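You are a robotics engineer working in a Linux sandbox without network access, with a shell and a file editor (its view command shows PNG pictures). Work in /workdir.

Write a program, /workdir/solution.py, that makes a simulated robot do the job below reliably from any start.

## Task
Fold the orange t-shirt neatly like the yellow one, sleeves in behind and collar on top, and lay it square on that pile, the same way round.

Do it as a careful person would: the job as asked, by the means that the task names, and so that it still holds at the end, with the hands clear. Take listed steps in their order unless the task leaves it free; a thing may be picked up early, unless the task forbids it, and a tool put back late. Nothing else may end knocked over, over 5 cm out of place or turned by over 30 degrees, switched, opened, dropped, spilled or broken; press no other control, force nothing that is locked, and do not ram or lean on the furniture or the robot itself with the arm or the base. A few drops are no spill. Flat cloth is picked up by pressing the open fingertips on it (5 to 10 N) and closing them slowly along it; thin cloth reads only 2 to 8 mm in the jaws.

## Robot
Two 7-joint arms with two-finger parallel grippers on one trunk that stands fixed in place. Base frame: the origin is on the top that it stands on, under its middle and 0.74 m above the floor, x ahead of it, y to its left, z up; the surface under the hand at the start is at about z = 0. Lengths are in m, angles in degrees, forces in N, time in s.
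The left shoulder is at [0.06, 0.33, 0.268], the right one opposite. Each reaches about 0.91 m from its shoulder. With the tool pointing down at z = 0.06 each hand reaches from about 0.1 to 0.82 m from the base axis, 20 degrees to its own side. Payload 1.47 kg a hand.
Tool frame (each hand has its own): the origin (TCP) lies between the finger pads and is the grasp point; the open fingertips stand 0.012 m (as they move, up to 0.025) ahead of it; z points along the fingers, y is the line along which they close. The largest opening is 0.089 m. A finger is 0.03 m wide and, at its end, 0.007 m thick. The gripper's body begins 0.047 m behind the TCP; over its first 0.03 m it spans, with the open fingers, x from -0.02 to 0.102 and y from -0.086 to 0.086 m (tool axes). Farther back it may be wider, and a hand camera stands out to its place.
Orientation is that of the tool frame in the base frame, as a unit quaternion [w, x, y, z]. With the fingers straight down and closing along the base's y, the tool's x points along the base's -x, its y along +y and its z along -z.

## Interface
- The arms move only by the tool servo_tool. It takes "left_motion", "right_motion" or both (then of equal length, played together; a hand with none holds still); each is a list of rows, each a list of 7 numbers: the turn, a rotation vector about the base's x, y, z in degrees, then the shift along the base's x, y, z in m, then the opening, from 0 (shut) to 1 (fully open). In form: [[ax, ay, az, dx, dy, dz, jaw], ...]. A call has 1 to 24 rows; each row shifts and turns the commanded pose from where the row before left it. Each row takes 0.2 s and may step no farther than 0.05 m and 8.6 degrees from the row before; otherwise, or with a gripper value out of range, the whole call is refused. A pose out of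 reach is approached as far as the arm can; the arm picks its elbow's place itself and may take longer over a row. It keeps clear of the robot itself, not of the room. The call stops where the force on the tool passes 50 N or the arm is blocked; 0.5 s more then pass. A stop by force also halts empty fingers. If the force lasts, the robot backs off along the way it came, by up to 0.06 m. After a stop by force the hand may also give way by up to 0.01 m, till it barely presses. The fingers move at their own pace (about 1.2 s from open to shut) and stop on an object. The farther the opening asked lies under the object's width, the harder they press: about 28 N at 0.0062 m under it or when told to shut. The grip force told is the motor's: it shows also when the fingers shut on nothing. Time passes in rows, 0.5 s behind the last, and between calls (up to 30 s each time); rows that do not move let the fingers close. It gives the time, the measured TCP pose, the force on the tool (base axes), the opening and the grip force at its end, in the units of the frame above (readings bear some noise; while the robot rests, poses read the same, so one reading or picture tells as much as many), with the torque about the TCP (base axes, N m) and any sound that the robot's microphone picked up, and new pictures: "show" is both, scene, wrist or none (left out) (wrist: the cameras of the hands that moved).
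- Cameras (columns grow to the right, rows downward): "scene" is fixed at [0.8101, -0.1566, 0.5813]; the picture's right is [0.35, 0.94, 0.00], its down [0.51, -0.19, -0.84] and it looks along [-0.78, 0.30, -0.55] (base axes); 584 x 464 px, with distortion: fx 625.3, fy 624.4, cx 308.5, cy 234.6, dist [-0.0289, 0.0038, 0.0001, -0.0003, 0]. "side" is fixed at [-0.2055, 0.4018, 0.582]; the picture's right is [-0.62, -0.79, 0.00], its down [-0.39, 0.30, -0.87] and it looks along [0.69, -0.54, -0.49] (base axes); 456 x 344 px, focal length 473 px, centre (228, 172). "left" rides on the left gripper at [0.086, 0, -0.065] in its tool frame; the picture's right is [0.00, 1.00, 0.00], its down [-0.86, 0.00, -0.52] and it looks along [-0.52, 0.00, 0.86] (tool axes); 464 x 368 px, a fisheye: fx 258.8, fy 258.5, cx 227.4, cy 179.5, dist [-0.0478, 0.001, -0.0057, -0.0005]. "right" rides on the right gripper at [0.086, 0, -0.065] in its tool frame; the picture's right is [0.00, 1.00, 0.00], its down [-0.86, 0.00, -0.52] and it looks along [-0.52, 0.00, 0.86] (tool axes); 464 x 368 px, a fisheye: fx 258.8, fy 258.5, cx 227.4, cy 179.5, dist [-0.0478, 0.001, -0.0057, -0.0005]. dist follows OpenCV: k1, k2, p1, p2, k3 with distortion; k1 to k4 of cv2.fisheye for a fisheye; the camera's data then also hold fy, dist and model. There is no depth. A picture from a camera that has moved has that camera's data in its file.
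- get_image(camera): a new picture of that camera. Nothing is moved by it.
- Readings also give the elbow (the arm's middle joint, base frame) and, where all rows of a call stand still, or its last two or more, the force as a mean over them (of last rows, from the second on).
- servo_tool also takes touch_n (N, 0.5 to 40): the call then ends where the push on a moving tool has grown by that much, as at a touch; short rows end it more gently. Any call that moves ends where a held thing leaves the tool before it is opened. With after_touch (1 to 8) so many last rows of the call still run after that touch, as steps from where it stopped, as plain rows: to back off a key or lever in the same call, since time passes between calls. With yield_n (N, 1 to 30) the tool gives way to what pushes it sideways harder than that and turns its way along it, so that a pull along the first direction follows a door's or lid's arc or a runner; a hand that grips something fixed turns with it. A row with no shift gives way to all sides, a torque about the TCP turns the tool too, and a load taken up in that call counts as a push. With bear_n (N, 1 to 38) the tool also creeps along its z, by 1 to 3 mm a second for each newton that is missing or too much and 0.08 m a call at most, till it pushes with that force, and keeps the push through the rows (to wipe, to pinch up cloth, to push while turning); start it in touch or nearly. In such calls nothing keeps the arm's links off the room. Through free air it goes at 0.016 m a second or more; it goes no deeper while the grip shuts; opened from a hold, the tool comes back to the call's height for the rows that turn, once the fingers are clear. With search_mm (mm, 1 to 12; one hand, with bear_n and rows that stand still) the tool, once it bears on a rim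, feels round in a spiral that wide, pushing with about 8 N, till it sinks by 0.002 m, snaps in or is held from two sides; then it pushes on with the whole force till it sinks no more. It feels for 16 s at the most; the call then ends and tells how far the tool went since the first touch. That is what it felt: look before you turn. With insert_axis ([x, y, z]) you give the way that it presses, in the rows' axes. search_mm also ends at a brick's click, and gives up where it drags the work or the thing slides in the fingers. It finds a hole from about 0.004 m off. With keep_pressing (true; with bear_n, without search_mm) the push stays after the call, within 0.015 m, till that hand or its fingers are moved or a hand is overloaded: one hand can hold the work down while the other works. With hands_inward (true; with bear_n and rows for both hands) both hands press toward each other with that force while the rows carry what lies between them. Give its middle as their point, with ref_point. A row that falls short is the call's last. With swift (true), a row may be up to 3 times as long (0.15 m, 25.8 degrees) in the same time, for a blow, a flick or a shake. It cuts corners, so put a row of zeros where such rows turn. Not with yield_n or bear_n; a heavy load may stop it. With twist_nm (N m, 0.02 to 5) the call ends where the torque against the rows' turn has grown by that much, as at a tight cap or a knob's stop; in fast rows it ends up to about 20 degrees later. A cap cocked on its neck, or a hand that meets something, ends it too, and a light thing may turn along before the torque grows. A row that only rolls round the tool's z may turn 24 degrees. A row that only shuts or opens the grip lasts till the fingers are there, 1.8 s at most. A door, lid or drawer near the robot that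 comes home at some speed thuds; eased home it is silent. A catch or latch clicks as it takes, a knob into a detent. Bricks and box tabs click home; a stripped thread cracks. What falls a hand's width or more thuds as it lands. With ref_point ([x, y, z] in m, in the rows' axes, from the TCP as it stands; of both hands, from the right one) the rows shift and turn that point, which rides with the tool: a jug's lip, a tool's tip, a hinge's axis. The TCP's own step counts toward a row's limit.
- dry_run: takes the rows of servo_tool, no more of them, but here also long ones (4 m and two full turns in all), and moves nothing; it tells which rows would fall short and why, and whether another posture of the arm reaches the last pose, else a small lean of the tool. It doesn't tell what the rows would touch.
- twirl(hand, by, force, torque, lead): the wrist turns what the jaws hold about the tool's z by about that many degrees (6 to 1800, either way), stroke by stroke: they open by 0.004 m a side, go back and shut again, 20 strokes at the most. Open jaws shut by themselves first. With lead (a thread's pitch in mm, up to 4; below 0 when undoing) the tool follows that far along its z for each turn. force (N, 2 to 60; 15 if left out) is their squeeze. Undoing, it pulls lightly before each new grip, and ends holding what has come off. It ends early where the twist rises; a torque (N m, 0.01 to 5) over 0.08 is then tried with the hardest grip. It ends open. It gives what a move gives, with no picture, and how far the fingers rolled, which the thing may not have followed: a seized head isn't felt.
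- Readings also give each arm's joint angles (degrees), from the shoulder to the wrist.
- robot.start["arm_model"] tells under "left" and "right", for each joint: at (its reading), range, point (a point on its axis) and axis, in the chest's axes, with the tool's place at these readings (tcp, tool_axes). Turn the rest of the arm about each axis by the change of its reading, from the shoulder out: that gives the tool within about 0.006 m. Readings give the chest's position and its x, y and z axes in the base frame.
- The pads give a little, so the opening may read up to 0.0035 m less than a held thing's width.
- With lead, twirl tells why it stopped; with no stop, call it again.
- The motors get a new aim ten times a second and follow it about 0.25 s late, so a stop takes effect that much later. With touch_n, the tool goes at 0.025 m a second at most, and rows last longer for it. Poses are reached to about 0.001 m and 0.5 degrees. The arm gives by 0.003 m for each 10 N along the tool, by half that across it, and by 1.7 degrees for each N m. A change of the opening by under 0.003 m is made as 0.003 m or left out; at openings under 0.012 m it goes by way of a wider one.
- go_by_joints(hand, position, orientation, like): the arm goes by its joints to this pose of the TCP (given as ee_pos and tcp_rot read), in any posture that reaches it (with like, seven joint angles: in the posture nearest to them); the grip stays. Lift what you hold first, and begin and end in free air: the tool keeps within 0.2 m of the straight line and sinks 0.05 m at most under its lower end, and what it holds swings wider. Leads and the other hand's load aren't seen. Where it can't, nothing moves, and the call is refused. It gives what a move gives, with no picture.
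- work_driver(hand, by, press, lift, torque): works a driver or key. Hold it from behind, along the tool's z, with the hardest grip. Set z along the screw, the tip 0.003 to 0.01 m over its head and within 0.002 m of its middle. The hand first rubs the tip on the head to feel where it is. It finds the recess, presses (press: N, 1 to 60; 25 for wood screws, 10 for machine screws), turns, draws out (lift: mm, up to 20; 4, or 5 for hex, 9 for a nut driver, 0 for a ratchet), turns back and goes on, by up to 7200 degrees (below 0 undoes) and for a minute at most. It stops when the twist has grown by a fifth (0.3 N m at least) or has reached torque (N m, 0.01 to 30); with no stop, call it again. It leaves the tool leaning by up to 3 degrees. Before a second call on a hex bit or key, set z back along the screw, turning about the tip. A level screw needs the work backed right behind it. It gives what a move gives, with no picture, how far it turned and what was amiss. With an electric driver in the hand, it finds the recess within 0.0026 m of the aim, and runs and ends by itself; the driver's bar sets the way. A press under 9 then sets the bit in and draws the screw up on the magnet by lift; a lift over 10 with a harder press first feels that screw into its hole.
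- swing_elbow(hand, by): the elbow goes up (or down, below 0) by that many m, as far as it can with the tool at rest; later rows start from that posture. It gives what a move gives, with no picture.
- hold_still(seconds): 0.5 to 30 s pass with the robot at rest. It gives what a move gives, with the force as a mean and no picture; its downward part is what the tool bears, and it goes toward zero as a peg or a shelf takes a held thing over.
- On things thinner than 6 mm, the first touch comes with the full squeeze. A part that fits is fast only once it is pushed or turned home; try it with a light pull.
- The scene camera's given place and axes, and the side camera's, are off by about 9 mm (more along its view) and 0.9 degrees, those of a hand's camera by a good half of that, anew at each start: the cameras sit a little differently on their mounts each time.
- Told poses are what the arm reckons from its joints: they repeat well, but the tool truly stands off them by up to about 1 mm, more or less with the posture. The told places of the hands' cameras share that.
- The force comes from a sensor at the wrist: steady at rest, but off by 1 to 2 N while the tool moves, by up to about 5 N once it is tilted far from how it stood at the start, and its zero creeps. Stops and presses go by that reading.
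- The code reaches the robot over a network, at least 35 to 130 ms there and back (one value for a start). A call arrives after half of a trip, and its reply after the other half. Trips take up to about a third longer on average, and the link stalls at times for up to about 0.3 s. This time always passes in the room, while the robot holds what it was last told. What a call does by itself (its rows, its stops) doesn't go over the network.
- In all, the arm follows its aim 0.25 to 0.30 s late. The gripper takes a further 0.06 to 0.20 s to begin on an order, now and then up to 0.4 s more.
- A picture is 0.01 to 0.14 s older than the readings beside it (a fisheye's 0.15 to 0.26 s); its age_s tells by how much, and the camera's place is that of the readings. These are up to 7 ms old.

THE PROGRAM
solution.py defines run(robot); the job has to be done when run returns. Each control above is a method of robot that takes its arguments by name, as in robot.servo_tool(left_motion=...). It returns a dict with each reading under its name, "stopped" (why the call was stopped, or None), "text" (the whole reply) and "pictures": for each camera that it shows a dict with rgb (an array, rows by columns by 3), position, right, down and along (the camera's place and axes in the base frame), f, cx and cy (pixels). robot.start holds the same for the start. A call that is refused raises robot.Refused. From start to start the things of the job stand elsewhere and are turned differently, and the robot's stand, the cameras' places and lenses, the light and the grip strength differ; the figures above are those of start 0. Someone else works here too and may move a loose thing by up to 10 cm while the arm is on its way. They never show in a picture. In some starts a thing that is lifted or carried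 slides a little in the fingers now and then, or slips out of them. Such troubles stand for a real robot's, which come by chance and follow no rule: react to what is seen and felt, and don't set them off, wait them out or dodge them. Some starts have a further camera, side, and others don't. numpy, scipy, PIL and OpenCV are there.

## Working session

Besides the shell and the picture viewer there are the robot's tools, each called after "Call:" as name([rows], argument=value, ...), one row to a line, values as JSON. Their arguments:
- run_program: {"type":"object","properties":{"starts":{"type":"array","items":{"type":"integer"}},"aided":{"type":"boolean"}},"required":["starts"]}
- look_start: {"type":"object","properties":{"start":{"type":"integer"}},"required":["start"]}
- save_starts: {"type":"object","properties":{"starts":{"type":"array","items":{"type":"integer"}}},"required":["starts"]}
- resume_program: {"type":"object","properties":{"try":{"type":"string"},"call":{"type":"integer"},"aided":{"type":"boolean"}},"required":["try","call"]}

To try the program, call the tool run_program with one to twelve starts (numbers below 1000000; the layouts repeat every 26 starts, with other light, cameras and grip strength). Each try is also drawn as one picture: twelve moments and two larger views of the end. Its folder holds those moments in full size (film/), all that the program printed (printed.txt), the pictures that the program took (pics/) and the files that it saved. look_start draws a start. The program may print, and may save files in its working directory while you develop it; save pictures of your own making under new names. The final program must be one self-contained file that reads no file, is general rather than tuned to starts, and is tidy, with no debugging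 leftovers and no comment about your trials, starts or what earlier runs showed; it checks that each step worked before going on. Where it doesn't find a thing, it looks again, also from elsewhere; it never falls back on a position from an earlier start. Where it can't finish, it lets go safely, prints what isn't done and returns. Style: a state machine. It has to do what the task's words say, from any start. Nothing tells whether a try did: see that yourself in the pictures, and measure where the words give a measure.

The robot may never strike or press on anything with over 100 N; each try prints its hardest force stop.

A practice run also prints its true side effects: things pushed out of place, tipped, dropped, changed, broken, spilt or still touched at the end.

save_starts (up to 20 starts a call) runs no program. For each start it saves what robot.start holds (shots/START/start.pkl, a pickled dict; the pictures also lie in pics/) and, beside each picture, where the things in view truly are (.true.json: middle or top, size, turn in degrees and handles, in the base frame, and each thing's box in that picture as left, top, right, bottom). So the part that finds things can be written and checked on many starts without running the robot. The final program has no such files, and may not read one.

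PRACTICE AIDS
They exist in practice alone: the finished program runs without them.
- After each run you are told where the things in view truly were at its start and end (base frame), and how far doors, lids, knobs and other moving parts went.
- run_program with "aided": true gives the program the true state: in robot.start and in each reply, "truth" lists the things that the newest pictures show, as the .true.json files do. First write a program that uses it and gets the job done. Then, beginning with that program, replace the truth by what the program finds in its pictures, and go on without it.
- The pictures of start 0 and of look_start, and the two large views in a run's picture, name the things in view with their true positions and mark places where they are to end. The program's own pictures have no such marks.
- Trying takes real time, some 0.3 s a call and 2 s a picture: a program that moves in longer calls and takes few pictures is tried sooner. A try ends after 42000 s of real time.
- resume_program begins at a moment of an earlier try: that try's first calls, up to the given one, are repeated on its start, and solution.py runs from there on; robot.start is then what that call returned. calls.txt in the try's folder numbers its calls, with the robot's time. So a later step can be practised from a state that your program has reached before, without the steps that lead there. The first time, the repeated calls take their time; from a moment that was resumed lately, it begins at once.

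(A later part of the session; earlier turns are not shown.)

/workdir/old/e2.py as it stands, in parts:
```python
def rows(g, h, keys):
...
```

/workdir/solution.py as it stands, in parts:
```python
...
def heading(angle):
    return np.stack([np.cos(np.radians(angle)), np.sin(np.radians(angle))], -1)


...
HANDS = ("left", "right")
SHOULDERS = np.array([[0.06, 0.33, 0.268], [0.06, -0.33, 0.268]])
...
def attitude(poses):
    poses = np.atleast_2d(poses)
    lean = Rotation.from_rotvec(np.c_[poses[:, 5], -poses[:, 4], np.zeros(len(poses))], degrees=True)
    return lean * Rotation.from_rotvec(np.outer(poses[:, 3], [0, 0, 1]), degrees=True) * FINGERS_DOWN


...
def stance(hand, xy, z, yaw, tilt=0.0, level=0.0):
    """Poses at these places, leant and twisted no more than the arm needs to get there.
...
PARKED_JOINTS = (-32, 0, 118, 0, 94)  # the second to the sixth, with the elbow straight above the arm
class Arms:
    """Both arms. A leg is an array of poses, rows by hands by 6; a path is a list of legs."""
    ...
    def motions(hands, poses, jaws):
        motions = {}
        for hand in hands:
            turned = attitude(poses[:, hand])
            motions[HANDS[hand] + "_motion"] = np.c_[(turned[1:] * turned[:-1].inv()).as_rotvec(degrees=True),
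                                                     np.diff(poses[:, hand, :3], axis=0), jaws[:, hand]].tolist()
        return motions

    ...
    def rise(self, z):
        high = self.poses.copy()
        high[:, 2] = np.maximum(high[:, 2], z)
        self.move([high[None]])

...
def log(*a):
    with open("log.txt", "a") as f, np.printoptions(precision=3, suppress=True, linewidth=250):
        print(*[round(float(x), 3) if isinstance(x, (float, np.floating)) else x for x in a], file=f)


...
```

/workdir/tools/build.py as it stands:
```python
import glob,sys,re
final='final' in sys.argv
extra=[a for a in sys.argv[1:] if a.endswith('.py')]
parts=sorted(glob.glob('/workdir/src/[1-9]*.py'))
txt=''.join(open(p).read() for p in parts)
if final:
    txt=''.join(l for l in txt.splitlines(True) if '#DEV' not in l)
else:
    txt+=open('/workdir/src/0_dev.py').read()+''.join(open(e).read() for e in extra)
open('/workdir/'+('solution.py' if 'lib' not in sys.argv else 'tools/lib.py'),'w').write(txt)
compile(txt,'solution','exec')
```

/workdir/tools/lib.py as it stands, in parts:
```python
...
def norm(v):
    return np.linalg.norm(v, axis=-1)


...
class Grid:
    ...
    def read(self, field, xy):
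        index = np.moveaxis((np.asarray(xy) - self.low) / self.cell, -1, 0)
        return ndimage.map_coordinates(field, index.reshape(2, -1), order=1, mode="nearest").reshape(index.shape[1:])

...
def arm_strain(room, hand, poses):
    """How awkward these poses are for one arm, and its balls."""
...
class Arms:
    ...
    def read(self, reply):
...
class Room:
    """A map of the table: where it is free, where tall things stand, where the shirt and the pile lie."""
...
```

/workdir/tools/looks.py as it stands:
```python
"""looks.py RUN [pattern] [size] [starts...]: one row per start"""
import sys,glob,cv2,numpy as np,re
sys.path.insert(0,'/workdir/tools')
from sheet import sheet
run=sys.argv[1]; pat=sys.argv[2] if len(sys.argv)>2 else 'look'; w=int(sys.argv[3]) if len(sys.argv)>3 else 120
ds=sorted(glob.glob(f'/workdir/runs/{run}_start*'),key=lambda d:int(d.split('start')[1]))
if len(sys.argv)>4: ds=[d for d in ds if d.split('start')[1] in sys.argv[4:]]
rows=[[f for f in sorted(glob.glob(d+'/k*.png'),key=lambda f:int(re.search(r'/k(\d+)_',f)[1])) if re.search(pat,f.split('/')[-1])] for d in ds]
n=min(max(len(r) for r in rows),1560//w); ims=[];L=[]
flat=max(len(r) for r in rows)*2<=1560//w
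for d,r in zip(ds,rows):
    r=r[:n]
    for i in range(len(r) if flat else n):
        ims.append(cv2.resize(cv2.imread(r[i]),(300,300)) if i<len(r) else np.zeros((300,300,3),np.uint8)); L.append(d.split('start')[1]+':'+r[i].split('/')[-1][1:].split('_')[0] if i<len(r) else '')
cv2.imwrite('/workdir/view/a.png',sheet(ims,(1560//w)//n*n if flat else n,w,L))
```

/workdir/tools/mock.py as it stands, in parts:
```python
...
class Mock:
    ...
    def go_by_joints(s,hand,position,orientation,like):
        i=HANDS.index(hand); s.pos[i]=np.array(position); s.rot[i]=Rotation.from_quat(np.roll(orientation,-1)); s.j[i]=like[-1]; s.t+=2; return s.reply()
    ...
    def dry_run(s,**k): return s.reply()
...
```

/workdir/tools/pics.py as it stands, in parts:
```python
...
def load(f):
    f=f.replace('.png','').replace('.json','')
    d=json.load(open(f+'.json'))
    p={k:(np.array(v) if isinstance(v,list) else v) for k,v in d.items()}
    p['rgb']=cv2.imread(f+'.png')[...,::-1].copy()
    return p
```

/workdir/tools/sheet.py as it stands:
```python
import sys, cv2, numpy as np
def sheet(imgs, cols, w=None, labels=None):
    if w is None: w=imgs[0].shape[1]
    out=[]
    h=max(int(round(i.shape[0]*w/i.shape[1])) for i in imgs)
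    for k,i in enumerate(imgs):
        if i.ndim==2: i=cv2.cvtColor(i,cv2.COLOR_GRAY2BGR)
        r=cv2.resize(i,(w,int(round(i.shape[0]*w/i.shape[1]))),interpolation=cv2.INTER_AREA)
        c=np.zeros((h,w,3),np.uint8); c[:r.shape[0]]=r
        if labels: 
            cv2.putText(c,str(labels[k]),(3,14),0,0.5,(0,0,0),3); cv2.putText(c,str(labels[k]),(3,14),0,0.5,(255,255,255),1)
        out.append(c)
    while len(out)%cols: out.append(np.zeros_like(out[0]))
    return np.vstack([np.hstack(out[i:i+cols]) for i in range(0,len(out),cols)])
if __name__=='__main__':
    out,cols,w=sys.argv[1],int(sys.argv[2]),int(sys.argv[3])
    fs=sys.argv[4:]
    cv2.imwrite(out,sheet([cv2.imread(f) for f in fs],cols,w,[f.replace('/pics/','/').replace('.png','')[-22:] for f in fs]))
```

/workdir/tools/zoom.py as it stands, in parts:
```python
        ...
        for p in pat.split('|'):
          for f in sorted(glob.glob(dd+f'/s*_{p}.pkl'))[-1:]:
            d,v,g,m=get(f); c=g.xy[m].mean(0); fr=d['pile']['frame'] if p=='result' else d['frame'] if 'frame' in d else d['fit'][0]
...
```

Call:
run_program(starts=[52,54,55,58,59,60,61,62,64,65,68,72])

```text
start 52: the program ran to its end; ended at 412 s after 259 calls; force stops 0; side effects: none; picture: runs/020_start52/film.png
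truly, at the start (base frame, m): orange t-shirt middle [0.342, 0.032, 0.026], its own corners (two of the hem, then the upper outer ends) [[0.361, 0.034, 0.001], [0.306, 0.072, 0.001], [0.271, 0.095, 0.005], [0.433, -0.006, 0.001]], the middle of its top edge [0.293, 0.137, 0.001], 24% lying open; folded yellow t-shirt middle [0.396, -0.349, 0.031], turned -71.0 degrees; folded white t-shirt middle [0.405, -0.339, 0.01], turned -74.0 degrees
truly, at the end (base frame, m): orange t-shirt middle [0.398, -0.342, 0.051], its own corners (two of the hem, then the upper outer ends) [[0.451, -0.188, 0.008], [0.528, -0.38, 0.05], [0.417, -0.367, 0.052], [0.391, -0.294, 0.052]], the middle of its top edge [0.498, -0.334, 0.048], 33% lying open

start 54: the program ran to its end; ended at 356 s after 226 calls; force stops 0; side effects: none; picture: runs/020_start54/film.png
truly, at the start (base frame, m): orange t-shirt middle [0.265, -0.059, 0.026], its own corners (two of the hem, then the upper outer ends) [[0.281, -0.071, 0.001], [0.264, -0.006, 0.001], [0.253, 0.035, 0.005], [0.308, -0.148, 0.001]], the middle of its top edge [0.297, 0.051, 0.001], 24% lying open; folded yellow t-shirt middle [0.285, -0.428, 0.031], turned -85.0 degrees; folded white t-shirt middle [0.297, -0.42, 0.01], turned -88.0 degrees; wringer leaflet middle [0.701, -0.09, 0.133], turned 90.0 degrees
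truly, at the end (base frame, m): orange t-shirt middle [0.256, -0.436, 0.056], its own corners (two of the hem, then the upper outer ends) [[0.355, -0.4, 0.053], [0.376, -0.474, 0.049], [0.291, -0.46, 0.056], [0.261, -0.436, 0.046]], the middle of its top edge [0.356, -0.427, 0.058], 24% lying open

start 55: the program ran to its end; ended at 470 s after 290 calls; force stops 0; side effects: none; picture: runs/020_start55/film.png
truly, at the start (base frame, m): orange t-shirt middle [0.299, 0.054, 0.026], its own corners (two of the hem, then the upper outer ends) [[0.318, 0.05, 0.001], [0.276, 0.102, 0.001], [0.249, 0.135, 0.005], [0.375, -0.009, 0.001]], the middle of its top edge [0.283, 0.168, 0.001], 24% lying open; folded yellow t-shirt middle [0.29, -0.279, 0.031], turned -80.0 degrees; folded white t-shirt middle [0.3, -0.267, 0.01], turned -82.0 degrees; wringer leaflet middle [0.701, 0.01, 0.133], turned 90.0 degrees
truly, at the end (base frame, m): orange t-shirt middle [0.289, -0.28, 0.054], its own corners (two of the hem, then the upper outer ends) [[0.385, -0.212, 0.06], [0.414, -0.322, 0.051], [0.334, -0.327, 0.051], [0.299, -0.24, 0.051]], the middle of its top edge [0.387, -0.268, 0.048], 29% lying open; folded yellow t-shirt middle [0.288, -0.279, 0.031], turned -80.0 degrees

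start 58: the program ran to its end; ended at 456 s after 267 calls; force stops 0; side effects: none; picture: runs/020_start58/film.png
truly, at the start (base frame, m): orange t-shirt middle [0.37, 0.028, 0.026], its own corners (two of the hem, then the upper outer ends) [[0.387, 0.02, 0.001], [0.358, 0.081, 0.001], [0.34, 0.119, 0.005], [0.429, -0.051, 0.001]], the middle of its top edge [0.38, 0.143, 0.001], 24% lying open; folded yellow t-shirt middle [0.257, -0.198, 0.031], turned -93.0 degrees; folded white t-shirt middle [0.267, -0.197, 0.01], turned -95.0 degrees
truly, at the end (base frame, m): orange t-shirt middle [0.339, 0.137, 0.005], its own corners (two of the hem, then the upper outer ends) [[0.44, -0.077, 0.019], [0.137, -0.008, 0.015], [0.153, 0.287, 0.001], [0.544, 0.182, 0.001]], the middle of its top edge [0.388, 0.333, 0.002], 88% lying open

start 59: the program ran to its end; ended at 361 s after 228 calls; force stops 0; side effects: none; picture: runs/020_start59/film.png
truly, at the start (base frame, m): orange t-shirt middle [0.204, 0.036, 0.026], its own corners (two of the hem, then the upper outer ends) [[0.185, 0.04, 0.001], [0.226, -0.012, 0.001], [0.253, -0.045, 0.005], [0.129, 0.1, 0.001]], the middle of its top edge [0.219, -0.078, 0.001], 24% lying open; folded yellow t-shirt middle [0.384, 0.343, 0.031], turned 123.0 degrees; folded white t-shirt middle [0.379, 0.338, 0.01], turned 120.0 degrees
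truly, at the end (base frame, m): orange t-shirt middle [0.41, 0.36, 0.057], its own corners (two of the hem, then the upper outer ends) [[0.368, 0.272, 0.056], [0.311, 0.361, 0.064], [0.36, 0.325, 0.056], [0.443, 0.336, 0.056]], the middle of its top edge [0.318, 0.292, 0.043], 28% lying open

start 60: the program ran to its end; ended at 346 s after 215 calls; force stops 0; side effects: none; picture: runs/020_start60/film.png
truly, at the start (base frame, m): orange t-shirt middle [0.215, -0.137, 0.026], its own corners (two of the hem, then the upper outer ends) [[0.232, -0.144, 0.001], [0.2, -0.086, 0.001], [0.179, -0.049, 0.005], [0.279, -0.213, 0.001]], the middle of its top edge [0.218, -0.022, 0.001], 24% lying open; folded yellow t-shirt middle [0.354, -0.469, 0.031], turned -77.0 degrees; folded white t-shirt middle [0.364, -0.457, 0.01], turned -79.0 degrees; wringer leaflet middle [0.701, -0.19, 0.133], turned 90.0 degrees
truly, at the end (base frame, m): orange t-shirt middle [0.335, -0.461, 0.053], its own corners (two of the hem, then the upper outer ends) [[0.433, -0.366, 0.05], [0.457, -0.454, 0.054], [0.355, -0.454, 0.059], [0.319, -0.422, 0.05]], the middle of its top edge [0.431, -0.443, 0.053], 29% lying open

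start 61: the program ran to its end; ended at 372 s after 230 calls; force stops 0; side effects: none; picture: runs/020_start61/film.png
truly, at the start (base frame, m): orange t-shirt middle [0.235, -0.003, 0.026], its own corners (two of the hem, then the upper outer ends) [[0.249, -0.016, 0.001], [0.241, 0.051, 0.001], [0.235, 0.092, 0.005], [0.266, -0.096, 0.001]], the middle of its top edge [0.281, 0.103, 0.001], 24% lying open; folded yellow t-shirt middle [0.396, -0.289, 0.031], turned -90.0 degrees; folded white t-shirt middle [0.406, -0.286, 0.01], turned -93.0 degrees
truly, at the end (base frame, m): orange t-shirt middle [0.394, -0.286, 0.053], its own corners (two of the hem, then the upper outer ends) [[0.509, -0.239, 0.053], [0.503, -0.319, 0.051], [0.438, -0.292, 0.058], [0.428, -0.296, 0.046]], the middle of its top edge [0.497, -0.308, 0.052], 30% lying open

start 62: the program ran to its end; ended at 349 s after 236 calls; force stops 0; side effects: none; picture: runs/020_start62/film.png
truly, at the start (base frame, m): orange t-shirt middle [0.289, 0.163, 0.026], its own corners (two of the hem, then the upper outer ends) [[0.308, 0.165, 0.001], [0.253, 0.203, 0.001], [0.219, 0.227, 0.005], [0.38, 0.124, 0.001]], the middle of its top edge [0.241, 0.268, 0.001], 24% lying open; folded yellow t-shirt middle [0.261, -0.164, 0.031], turned -59.0 degrees; folded white t-shirt middle [0.266, -0.159, 0.01], turned -62.0 degrees; wringer leaflet middle [0.701, 0.11, 0.133], turned 90.0 degrees
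truly, at the end (base frame, m): orange t-shirt middle [0.318, 0.205, 0.004], its own corners (two of the hem, then the upper outer ends) [[0.421, -0.047, 0.002], [0.118, 0.033, 0.002], [0.182, 0.342, 0.001], [0.526, 0.242, 0.001]], the middle of its top edge [0.356, 0.395, 0.002], 93% lying open

start 64: the program ran to its end; ended at 420 s after 276 calls; force stops 0; side effects: none; picture: runs/020_start64/film.png
truly, at the start (base frame, m): orange t-shirt middle [0.34, 0.204, 0.026], its own corners (two of the hem, then the upper outer ends) [[0.359, 0.204, 0.001], [0.305, 0.245, 0.001], [0.272, 0.27, 0.005], [0.429, 0.161, 0.001]], the middle of its top edge [0.296, 0.31, 0.001], 24% lying open; wringer leaflet middle [0.751, 0.16, 0.133], turned 90.0 degrees; folded yellow t-shirt middle [0.261, -0.163, 0.031], turned -60.0 degrees; folded white t-shirt middle [0.266, -0.158, 0.01], turned -63.0 degrees
truly, at the end (base frame, m): orange t-shirt middle [0.342, 0.207, 0.005], its own corners (two of the hem, then the upper outer ends) [[0.433, -0.053, 0.008], [0.15, 0.039, 0.002], [0.212, 0.342, 0.001], [0.542, 0.249, 0.001]], the middle of its top edge [0.386, 0.395, 0.002], 91% lying open

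start 65: the program ran to its end; ended at 363 s after 236 calls; force stops 0; side effects: none; picture: runs/020_start65/film.png
truly, at the start (base frame, m): orange t-shirt middle [0.199, -0.074, 0.026], its own corners (two of the hem, then the upper outer ends) [[0.183, -0.063, 0.001], [0.202, -0.127, 0.001], [0.215, -0.167, 0.005], [0.153, 0.014, 0.001]], the middle of its top edge [0.171, -0.185, 0.001], 24% lying open; folded yellow t-shirt middle [0.371, 0.132, 0.031], turned 82.0 degrees; folded white t-shirt middle [0.361, 0.135, 0.01], turned 80.0 degrees
truly, at the end (base frame, m): orange t-shirt middle [0.335, -0.251, 0.007], its own corners (two of the hem, then the upper outer ends) [[0.123, -0.159, 0.029], [0.266, -0.074, 0.018], [0.404, -0.36, 0.014], [0.261, -0.436, 0.001]], the middle of its top edge [0.471, -0.402, 0.002], 67% lying open

start 68: the program ran to its end; ended at 417 s after 257 calls; force stops 0; side effects: none; picture: runs/020_start68/film.png
truly, at the start (base frame, m): orange t-shirt middle [0.176, 0.129, 0.026], its own corners (two of the hem, then the upper outer ends) [[0.157, 0.133, 0.001], [0.199, 0.081, 0.001], [0.225, 0.048, 0.005], [0.1, 0.193, 0.001]], the middle of its top edge [0.192, 0.015, 0.001], 24% lying open; folded yellow t-shirt middle [0.327, 0.442, 0.031], turned 81.0 degrees; folded white t-shirt middle [0.317, 0.445, 0.01], turned 78.0 degrees
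truly, at the end (base frame, m): orange t-shirt middle [0.33, 0.447, 0.051], its own corners (two of the hem, then the upper outer ends) [[0.194, 0.38, 0.046], [0.233, 0.551, 0.008], [0.285, 0.527, 0.046], [0.327, 0.419, 0.056]], the middle of its top edge [0.248, 0.455, 0.047], 34% lying open

start 72: the program ran to its end; ended at 255 s after 180 calls; force stops 0; side effects: none; picture: runs/020_start72/film.png
truly, at the start (base frame, m): orange t-shirt middle [0.322, 0.04, 0.026], its own corners (two of the hem, then the upper outer ends) [[0.34, 0.035, 0.001], [0.3, 0.089, 0.001], [0.275, 0.122, 0.005], [0.395, -0.026, 0.001]], the middle of its top edge [0.309, 0.154, 0.001], 24% lying open; wringer leaflet middle [0.701, 0.06, 0.133], turned 90.0 degrees; folded yellow t-shirt middle [0.374, -0.183, 0.031], turned -79.0 degrees; folded white t-shirt middle [0.385, -0.171, 0.01], turned -81.0 degrees
truly, at the end (base frame, m): orange t-shirt middle [0.32, 0.181, 0.006], its own corners (two of the hem, then the upper outer ends) [[0.478, -0.035, 0.013], [0.186, -0.031, 0.004], [0.144, 0.277, 0.001], [0.484, 0.279, 0.001]], the middle of its top edge [0.308, 0.368, 0.002], 88% lying open
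```

```bash
cd /workdir && cat > /tmp/z2.py <<'E'
import re
t=open('/workdir/tools/zoom.py').read()
t=t.replace("sorted(glob.glob(dd+f'/s*_{p}.pkl'))[-1:]","sorted(glob.glob(dd+f'/s*_{p}.pkl'),key=lambda f:int(f.split('/s')[-1].split('_')[0]))[-3:]")
open('/workdir/tools/zoom.py','w').write(t)
E
python /tmp/z2.py; python tools/zoom.py 020 'packet|result' 258 0.17; for s in 52 54 55 58 59 60 61 62 64 65 68 72; do echo "== $s"; grep -E '^(felt|strip|packet|result|SETBACK|hang)' runs/020_start$s/log.txt | sed 's/pick.*//' | cut -c1-190 | uniq -c | cut -c6-; done
```

```text
== 52
 1 felt 0.04
 1 hang blind 
 2 hang hem 
 1 strip [  0.291   0.215 287.06 ] 0.189 0.419 0.992 [0.014 0.003 0.008 0.003] extents [[79, 83, 86, 88, 87, 89, 88], [105, 106, 106, 106, 105, 105, 103]]
 1 packet [  0.357   0.002 285.06 ] 0.192 0.21 0.991 [0.008 0.002 0.002 0.004]
 1 hang packet 
 1 result [0.008 0.005] 0.5 0.208 0.197 1.0 [0.011 0.011 0.005 0.006]
 1 hang packet 
 1 result [0.005 0.02 ] 0.5 0.227 0.207 0.98 [0.003 0.01  0.008 0.01 ]
== 54
 1 felt 0.04
 1 hang blind 
 1 hang hem 
 1 strip [  0.304   0.232 272.28 ] 0.168 0.415 0.984 [0.013 0.002 0.006 0.005] extents [[62, 65, 68, 69, 72, 74, 75], [89, 95, 100, 101, 100, 101, 101]]
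 1 packet [  0.316   0.005 273.28 ] 0.168 0.209 0.971 [0.004 0.002 0.002 0.004]
 1 hang packet 
 1 result [-0.015 -0.005] 5.0 0.184 0.195 0.987 [0.011 0.005 0.003 0.011]
 1 SETBACK the arms cannot make this move
 1 result [-0.018 -0.   ] 5.0 0.184 0.189 0.995 [0.011 0.004 0.008 0.011]
== 55
 1 felt 0.04
 1 hang blind 
 2 hang hem 
 1 strip [  0.533   0.11  194.332] 0.175 0.425 0.995 [0.014 0.004 0.004 0.006] extents [[72, 74, 76, 78, 78, 80, 82], [99, 102, 105, 105, 99, 94, 97]]
 1 packet [  0.323   0.053 193.332] 0.177 0.213 1.003 [0.011 0.006 0.002 0.006]
 1 hang packet 
 1 result [ 0.002 -0.001] -1.0 0.167 0.205 1.006 [0.011 0.004 0.003 0.008]
 1 hang packet 
 1 result [-0.001  0.015] 0.0 0.195 0.207 0.994 [0.009 0.013 0.004 0.005]
== 58
 1 felt 0.04
 1 hang blind 
 1 hang hem 
 5 SETBACK the arms cannot make this move
== 59
 1 felt 0.04
 1 hang blind 
 1 hang hem 
 1 strip [  0.229   0.144 290.243] 0.197 0.426 0.988 [0.013 0.006 0.01  0.011] extents [[80, 89, 94, 100, 105, 109, 109], [102, 106, 105, 103, 98, 105, 104]]
 1 packet [  0.3    -0.067 294.243] 0.204 0.201 1.0 [0.012 0.003 0.007 0.009]
 1 hang packet 
 1 result [-0.004 -0.005] 2.0 0.202 0.208 1.004 [0.016 0.014 0.006 0.011]
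 1 SETBACK the arms cannot make this move
 1 result [-0.004 -0.006] 1.5 0.202 0.208 1.008 [0.017 0.014 0.006 0.011]
== 60
 1 felt 0.04
 1 hang blind 
 1 hang hem 
 1 strip [  0.488   0.246 239.306] 0.182 0.414 0.986 [0.015 0.005 0.004 0.005] extents [[67, 76, 80, 86, 89, 92, 94], [97, 102, 103, 100, 99, 100, 99]]
 1 packet [  0.373   0.055 240.806] 0.191 0.213 0.979 [0.008 0.004 0.006 0.003]
 1 hang packet 
 1 result [-0.01   0.006] 0.5 0.178 0.191 1.0 [0.011 0.006 0.01  0.005]
 1 hang packet 
 1 result [0.004 0.006] 2.0 0.191 0.209 0.989 [0.005 0.004 0.005 0.007]
== 61
 1 felt 0.04
 1 hang blind 
 1 hang hem 
 1 strip [ 0.346 -0.172 91.243] 0.183 0.424 0.994 [0.013 0.007 0.005 0.003] extents [[79, 80, 84, 87, 86, 91, 90], [95, 98, 100, 101, 100, 100, 102]]
 1 packet [ 0.343  0.054 90.743] 0.193 0.203 0.983 [0.008 0.005 0.003 0.002]
 1 hang packet 
 1 result [-0.008  0.002] 2.5 0.197 0.207 0.995 [0.008 0.006 0.008 0.01 ]
 1 hang packet 
 1 result [0.002 0.015] -1.5 0.204 0.207 0.991 [0.004 0.005 0.006 0.009]
== 62
 1 felt 0.04
 1 hang blind 
 1 hang hem 
 5 SETBACK the arms cannot make this move
== 64
 1 felt 0.04
 1 hang blind 
 1 hang hem 
 5 SETBACK the arms cannot make this move
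== 65
 1 felt 0.041
 1 hang blind 
 1 hang hem 
 5 SETBACK the arms cannot make this move
== 68
 1 felt 0.04
 1 hang blind 
 2 hang hem 
 1 strip [  0.26    0.142 286.628] 0.181 0.384 0.981 [0.014 0.004 0.014 0.005] extents [[85, 92, 94, 96, 94, 88, 85], [91, 95, 95, 91, 88, 84, 78]]
 1 packet [  0.314  -0.068 287.128] 0.18 0.166 1.031 [0.031 0.006 0.008 0.002]
 1 hang packet 
 1 result [-0.003 -0.003] -2.0 0.188 0.191 0.988 [0.03  0.009 0.006 0.002]
 1 hang packet 
 1 result [-0.021  0.013] 6.0 0.215 0.214 0.982 [0.022 0.006 0.005 0.009]
== 72
 1 felt 0.041
 1 hang blind 
 1 hang hem 
 5 SETBACK the arms cannot make this move
```

View /workdir/view/a.png

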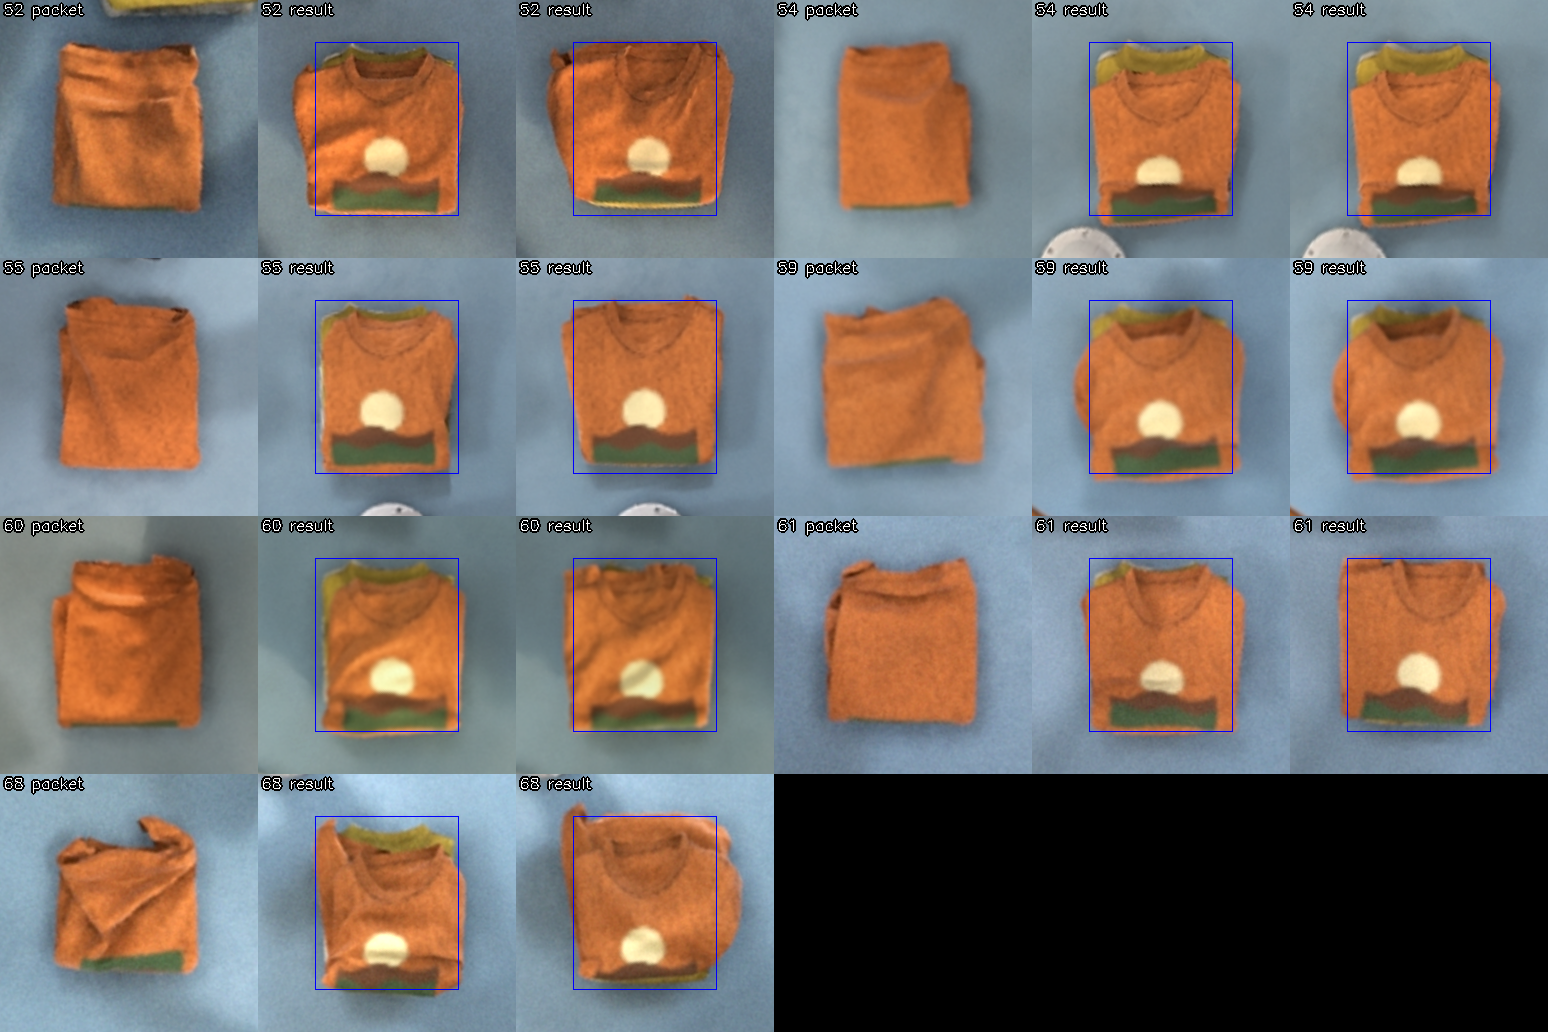

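```bash
cd /workdir && for s in 58 62 64 65 72; do echo "== $s"; grep -E '^(fit|hang|choose|flap|dry|STATE halve|strip)' runs/020_start$s/log.txt | cut -c1-200 | tail -n +4 | head -8; done; python tools/looks.py 020 'look|flap|strip' 220 58 62 64 65 72 68
```

```text
== 58
hang blind pick [ 0.35   0.145  0.442 -0.063] start [  0.508   0.181   0.4   105.      0.125] end [  0.16    0.087   0.04  105.      0.125] (0, 0)
fit [  0.457   0.096 165.726] [0.97  0.949] 0.601 0.882 [25.16  0.  ] print True [0.8 0.7 0.  0.3 0.  0.4 0.9 0.8] foldcost 205.92
choose [[30.6, 1.1]]
hang hem pick [ 0.462  0.227  0.402 -0.025] start [  0.406   0.359   0.45  165.      0.14 ] end [  0.3    -0.037   0.04  165.      0.14 ] (0, 1)
fit [ 0.284 -0.058 74.699] [0.995 0.97 ] 0.87 0.972 [42.76 38.28] print False [1.  0.9 0.7 0.4 0.9 0.7 1.  0.9] foldcost 17.225
flap 1 [0.143 0.209] [0.021 0.289] to [0.047 0.002]
choose [[0.0, 2.5], [0.0, 2.6], [0.0, 3.6], [0.1, 4.1], [0.1, 3.8]]
dry left hand would fall short: row 8, 9, 10 (row 8: the arm would meet the robot's body; short by 0.044 m and 4.0 degrees; another posture of the arm reaches the last pose)
== 62
hang blind pick [0.216 0.251 0.398 0.117] start [  0.294   0.017   0.4   165.      0.125] end [  0.388   0.365   0.04  165.      0.125] (0, 1)
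fit [ 0.368  0.041 94.894] [0.94  0.978] 0.532 0.862 [17.84 21.28] print False [0.8 0.7 0.  0.  0.3 0.  0.7 0.8] foldcost 33.608
choose [[55.8, 1.6]]
hang hem pick [0.235 0.046 0.483 0.076] start [  0.381   0.409   0.45  165.      0.14 ] end [  0.275   0.013   0.04  165.      0.14 ] (0, 1)
fit [ 0.265 -0.007 76.133] [1.013 0.998] 0.905 0.978 [39.32 39.68] print False [0.9 0.9 0.8 0.7 0.8 0.9 1.  1. ] foldcost 33.356
flap 1 [0.143 0.196] [0.02  0.282] to [0.053 0.021]
choose [[0.1, 5.9], [0.1, 7.5], [0.1, 7.5], [1.5, 132.6], [1.5, 134.6]]
dry left hand would fall short: row 9, 10, 11, 12 (row 9: the arm would meet the robot's body; short by 0.031 m and 14.0 degrees; another posture of the arm reaches the last pose)
== 64
hang blind pick [0.268 0.298 0.446 0.152] start [  0.242   0.064   0.4   150.      0.125] end [  0.423   0.376   0.04  150.      0.125] (0, 0)
fit [ 0.315  0.066 81.173] [0.962 0.99 ] 0.554 0.862 [ 7.8  27.64] print False [0.8 0.9 0.  0.  0.3 0.  0.6 0.9] foldcost 32.988
choose [[43.0, 3.5], [43.9, 2.0]]
hang hem pick [0.189 0.11  0.449 0.066] start [  0.406   0.409   0.45  165.      0.14 ] end [  0.3     0.013   0.04  165.      0.14 ] (0, 0)
fit [ 0.28  -0.001 73.669] [1.014 1.009] 0.884 0.979 [33.16 35.36] print False [0.9 0.8 0.8 0.7 0.8 0.9 0.9 1. ] foldcost 28.569
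flap 1 [0.141 0.185] [0.021 0.298] to [0.053 0.031]
choose [[0.0, 2.7], [0.0, 2.6], [0.1, 3.6], [0.1, 3.4], [0.1, 4.4]]
dry left hand would fall short: row 12, 13 (row 12: the arm would meet the robot's body; short by 0.076 m and 12.0 degrees; another posture of the arm reaches the last pose)
== 65
hang blind pick [ 0.139  0.032  0.201 -0.192] start [ 0.294 -0.042  0.4   15.     0.125] end [ 0.388 -0.39   0.04  15.     0.125] (0, 1)
fit [  0.344  -0.096 268.606] [0.94  1.031] 0.546 0.781 [29.08  1.28] print True [0.9 0.9 0.  0.  0.  0.  0.9 0.6] foldcost 388.326
choose [[30.7, 3.1], [31.1, 115.5]]
hang hem pick [ 0.214 -0.114  0.474 -0.118] start [ 0.458 -0.437  0.45  30.     0.14 ] end [ 0.253 -0.082  0.04  30.     0.14 ] (0, 1)
fit [  0.239  -0.069 303.792] [0.99  1.011] 0.817 0.955 [56.24 30.16] print False [0.9 1.  0.6 0.5 0.9 0.1 0.9 0.9] foldcost 7.601
flap 1 [0.141 0.216] [0.023 0.326] to [ 0.051 -0.003]
choose [[1.6, 137.1], [1.6, 138.4], [1.7, 140.7], [1.7, 103.6], [1.7, 103.5]]
flap 1 [0.142 0.216] [0.021 0.326] to [ 0.05  -0.003]
== 72
hang blind pick [ 0.277  0.154  0.415 -0.04 ] start [  0.217   0.039   0.4   150.      0.125] end [  0.398   0.351   0.04  150.      0.125] (0, 1)
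fit [ 0.28   0.043 83.085] [0.975 0.994] 0.58 0.895 [10.   40.84] print False [0.9 0.8 0.1 0.  0.2 0.  0.9 0.7] foldcost 171.39
choose [[39.8, 1.4]]
hang hem pick [0.149 0.078 0.409 0.05 ] start [  0.325   0.391   0.45  180.      0.14 ] end [  0.325  -0.019   0.04  180.      0.14 ] (0, 1)
fit [ 0.321 -0.04  90.884] [1.015 1.015] 0.86 0.977 [40.44 38.08] print False [0.9 1.  0.7 0.8 0.7 0.8 1.  0.9] foldcost 132.247
flap 1 [0.145 0.19 ] [0.019 0.318] to [0.047 0.023]
choose [[0.1, 3.8], [0.1, 4.1], [0.1, 7.1], [1.7, 133.1], [1.8, 133.4]]
dry left hand would fall short: row 12, 13, 14, 15, 16 (row 12: the arm would meet the robot's body; short by 0.008 m and 4.0 degrees; another posture of the arm reaches the last pose)
```

View /workdir/view/a.png

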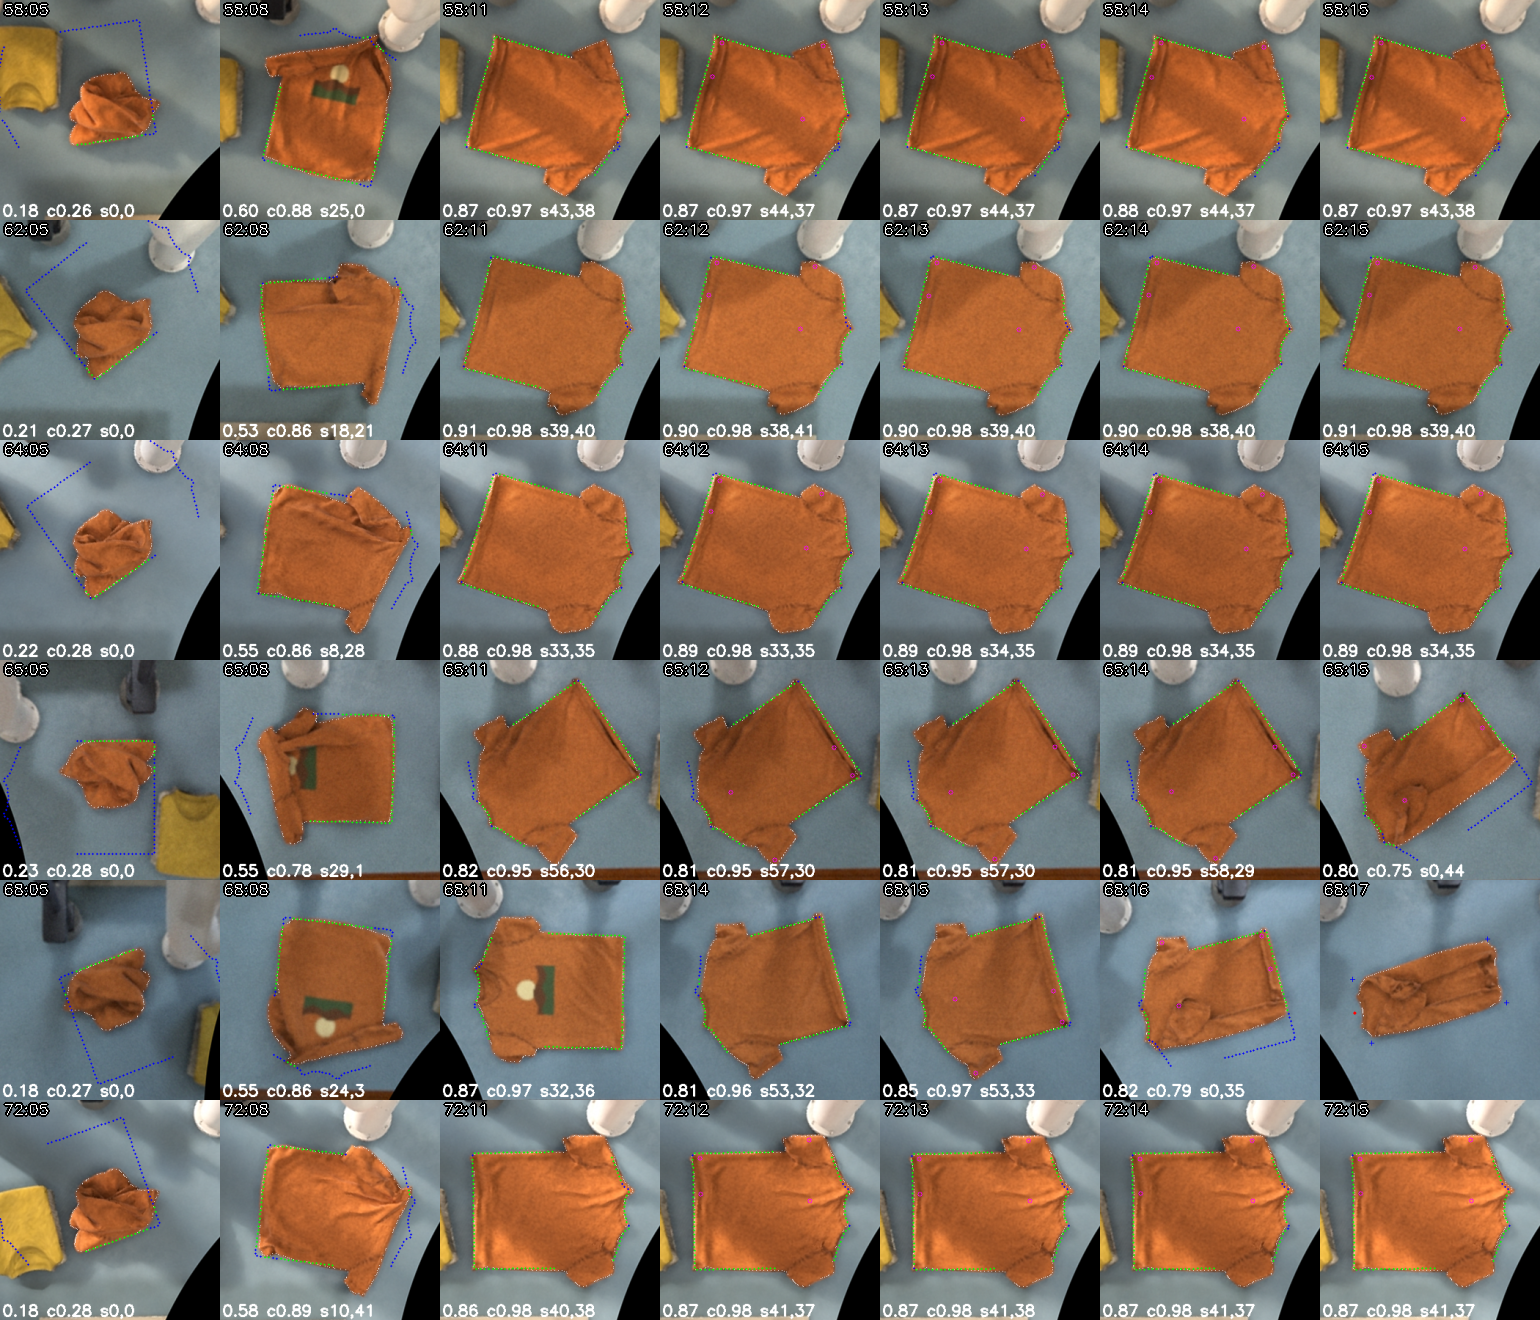

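```bash
cd /workdir && cat > /tmp/near.py <<'E'

def run(robot):
    import re, pickle
    arms = Arms(robot); arms.rise(0.38); out = []
    for turn in (30, 90, 135, 180, 225, 270, 330):
        for hand, side in ((0, 1),):
            P = stance(hand, SHOULDERS[hand, :2] + 0.3 * heading(side * 10.0), 0.4, side * 10.0 + turn)[0]
            arms.read(robot.go_by_joints(hand=HANDS[hand], position=P[:3].tolist(), orientation=np.roll(attitude(P).as_quat()[0], 1).tolist(), like=[-10, *PARKED_JOINTS, side * (turn - 180)]))
            for b in (-70, -35, 0, 40):
                for pitch in (0, 12, 20, 26, 33, 45):
                    if turn in (90, 270) and pitch > 26: continue
                    yaw = side * b + turn; ah = heading(yaw); sg = -np.sign(ah @ heading(side * b) + 1e-6)
                    rs = np.r_[0.33, 0.33, np.arange(0.29, 0.07, -0.01)][:24]
                    poses = np.repeat(arms.poses[None], len(rs) + 1, 0)
                    poses[1:, hand] = np.c_[SHOULDERS[hand, :2] + rs[:, None] * heading(side * b), np.r_[0.2, np.full(len(rs) - 1, 0.03)], np.full(len(rs), yaw), np.tile(sg * pitch * ah, (len(rs), 1))]
                    t = robot.dry_run(**arms.motions([hand], poses, np.full((len(rs), 2), 0.4)))["text"]
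                    m = re.search(r"row (\d+)", t); first = int(m[1]) if m and "fall short" in t else None
                    out.append((turn, b, pitch, poses[1:, hand], t))
                    log(turn, b, pitch, t[:230])
    pickle.dump(out, open("near.pkl", "wb"))
E
python tools/build.py /tmp/near.py; cp solution.py /tmp/near_solution.py
```

```text
(no output)
```

Call:
run_program(starts=[0])

```text
start 0: the program ran to its end; ended at 27 s after 160 calls; force stops 0; side effects: none; picture: runs/021_start0/film.png
truly, at the start (base frame, m): orange t-shirt middle [0.342, 0.033, 0.026], its own corners (two of the hem, then the upper outer ends) [[0.361, 0.034, 0.001], [0.306, 0.072, 0.001], [0.271, 0.095, 0.005], [0.433, -0.006, 0.001]], the middle of its top edge [0.293, 0.137, 0.001], 24% lying open; folded yellow t-shirt middle [0.396, -0.349, 0.031], turned -71.0 degrees; folded white t-shirt middle [0.405, -0.339, 0.01], turned -74.0 degrees; wringer leaflet middle [0.751, 0.01, 0.133], turned 90.0 degrees
truly, at the end (base frame, m): orange t-shirt middle [0.342, 0.033, 0.026], its own corners (two of the hem, then the upper outer ends) [[0.361, 0.034, 0.001], [0.306, 0.072, 0.001], [0.271, 0.095, 0.005], [0.433, -0.006, 0.001]], the middle of its top edge [0.293, 0.137, 0.001], 24% lying open; folded yellow t-shirt middle [0.396, -0.349, 0.031], turned -71.0 degrees; folded white t-shirt middle [0.405, -0.339, 0.01], turned -74.0 degrees
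```

```bash
cd /workdir && cat > /tmp/n2.py <<'E'
import sys,re,pickle; sys.path.insert(0,'/workdir/tools')
from lib import *
out=pickle.load(open('/workdir/runs/021_start0/near.pkl','rb')); r=Room(); r.tall=r.tall+1; r.low=r.low+1
T={}
for turn,b,pitch,P,t in out:
    m=re.search(r'fall short: row ([\d, ]+)',t); rows=[int(x) for x in re.findall(r'\d+',m[1])] if m else []
    rs=norm(P[:,:2]-SHOULDERS[0,:2]); real=rs[rows[0]-1] if rows else 0
    s=arm_strain(r,0,P)[0]; bad=np.flatnonzero(s[1:]>=100); mod=rs[bad[0]+1] if len(bad) else 0
    why=re.search(r'\(row \d+: ([^;)]*)',t); w={"the arm would meet the robot's body":'B'}.get(why[1],why[1][:9]) if why else ''
    T.setdefault((turn,b),[]).append('%d:%2.0f/%2.0f %-9s'%(pitch,real*100,mod*100,w))
for k,v in T.items(): print(k,*v)
E
python /tmp/n2.py; sed -n '1p;20p' runs/021_start0/log.txt
```

```text
(30, -70) 0:17/21 joint 4 a 12:13/16 B         20:12/13 B         26:11/12 B         33:10/11 B         45:11/ 9 joint 7 a
(30, -35) 0:17/21 joint 4 a 12:13/16 B         20:12/13 B         26:11/12 B         33:11/11 B         45:11/ 9 B        
(30, 0) 0:17/21 joint 4 a 12:15/16 B         20:13/13 B         26:12/12 B         33:11/11 B         45:11/ 9 B        
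(30, 40) 0:17/21 joint 4 a 12:14/16 B         20:13/13 B         26:12/12 B         33:11/11 B         45:10/ 9 B        
(90, -70) 0:17/21 joint 4 a 12:16/20 joint 4 a 20:15/18 B         26:15/16 B        
(90, -35) 0:17/21 joint 4 a 12:16/20 joint 4 a 20:16/18 B         26:16/16 B        
(90, 0) 0:17/21 joint 4 a 12:16/20 joint 4 a 20:16/18 B         26:17/16 B        
(90, 40) 0:17/21 joint 4 a 12:16/20 joint 4 a 20:15/18 B         26:15/16 B        
(135, -70) 0:17/21 joint 4 a 12:13/17 joint 4 a 20:10/33 B         26:10/33 B         33:10/33 B         45:10/33 B        
(135, -35) 0:17/21 joint 4 a 12:13/17 B         20:11/13 B         26:11/10 B         33:11/ 8 B         45:11/33 B        
(135, 0) 0:17/21 joint 4 a 12:13/17 B         20:13/13 joint 4 a 26:12/10 B         33:12/ 8 B         45:12/33 B        
(135, 40) 0:17/21 joint 4 a 12:13/17 joint 4 a 20:12/13 B         26:12/10 B         33:12/ 8 B         45:12/33 B        
(180, -70) 0:17/21 joint 4 a 12:12/16 B         20: 8/12 B         26: 8/ 9 B         33: 9/ 8 B         45: 8/33 B        
(180, -35) 0:17/21 joint 4 a 12:12/16 B         20: 9/12 B         26: 8/ 9 joint 4 a 33: 8/ 8 B         45: 8/33 B        
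(180, 0) 0:17/21 joint 4 a 12:12/16 B         20: 9/12 B         26: 8/ 9 joint 4 a 33: 8/ 8 B         45: 8/33 B        
(180, 40) 0:17/21 joint 4 a 12:12/16 joint 4 a 20: 9/12 B         26: 8/ 9 B         33: 8/ 8 B         45: 8/33 B        
(225, -70) 0:17/21 joint 4 a 12:13/17 joint 4 a 20:11/13 B         26:11/10 B         33:11/ 8 B         45:11/33 B        
(225, -35) 0:17/21 joint 4 a 12:13/17 joint 4 a 20:12/13 B         26:12/10 B         33:12/ 8 B         45:12/33 B        
(225, 0) 0:17/21 joint 4 a 12:13/17 B         20:13/13 B         26:12/10 B         33:12/ 8 B         45:12/33 B        
(225, 40) 0:17/21 joint 4 a 12:13/17 joint 4 a 20:11/13 B         26:11/10 B         33:11/ 8 B         45:11/33 B        
(270, -70) 0:17/21 joint 4 a 12:17/20 B         20:16/33 B         26:14/33 B        
(270, -35) 0:17/21 joint 4 a 12:16/20 joint 4 a 20:15/18 B         26:15/16 B        
(270, 0) 0:17/21 joint 4 a 12:16/20 joint 4 a 20:16/18 B         26:16/16 B        
(270, 40) 0:17/21 joint 4 a 12:16/20 joint 4 a 20:17/18 B         26:16/16 B        
(330, -70) 0:19/21 joint 4,  12:15/16 B         20:12/13 B         26:12/28 B         33:10/29 B         45: 9/33 B        
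(330, -35) 0:20/21 B         12:16/16 B         20:13/13 B         26:12/12 B         33:11/11 B         45:10/ 9 B        
(330, 0) 0:20/21 B         12:15/16 joint 4 a 20:13/13 B         26:12/12 B         33:11/11 B         45:11/ 9 B        
(330, 40) 0:19/21 joint 4,  12:15/16 joint 4,  20:13/13 B         26:12/12 B         33:11/11 B         45:11/ 9 B        
  mv t=1  | l [339, 195, 380, 0, 0, 0] f[0, 0, 0] w88.9 e[1, 45, 54] j[61, -35, -23, 120, -13, 93, -139] | r [436, -153, 380, 360, 0, 0] f[0, 0, 0] w88.9 e[9, -39, 56] j[83, -18, -47, 104, -13, 89, -143]
30 40 0 left hand would fall short: row 15, 16, 17, 18, 19, 20, 21, 22, 23, 24 (row 15: joint 4 at its end (1 is at the shoulder); short by 0.01 m and 0.0 degrees; no clear posture reaches the last pose from here)
```

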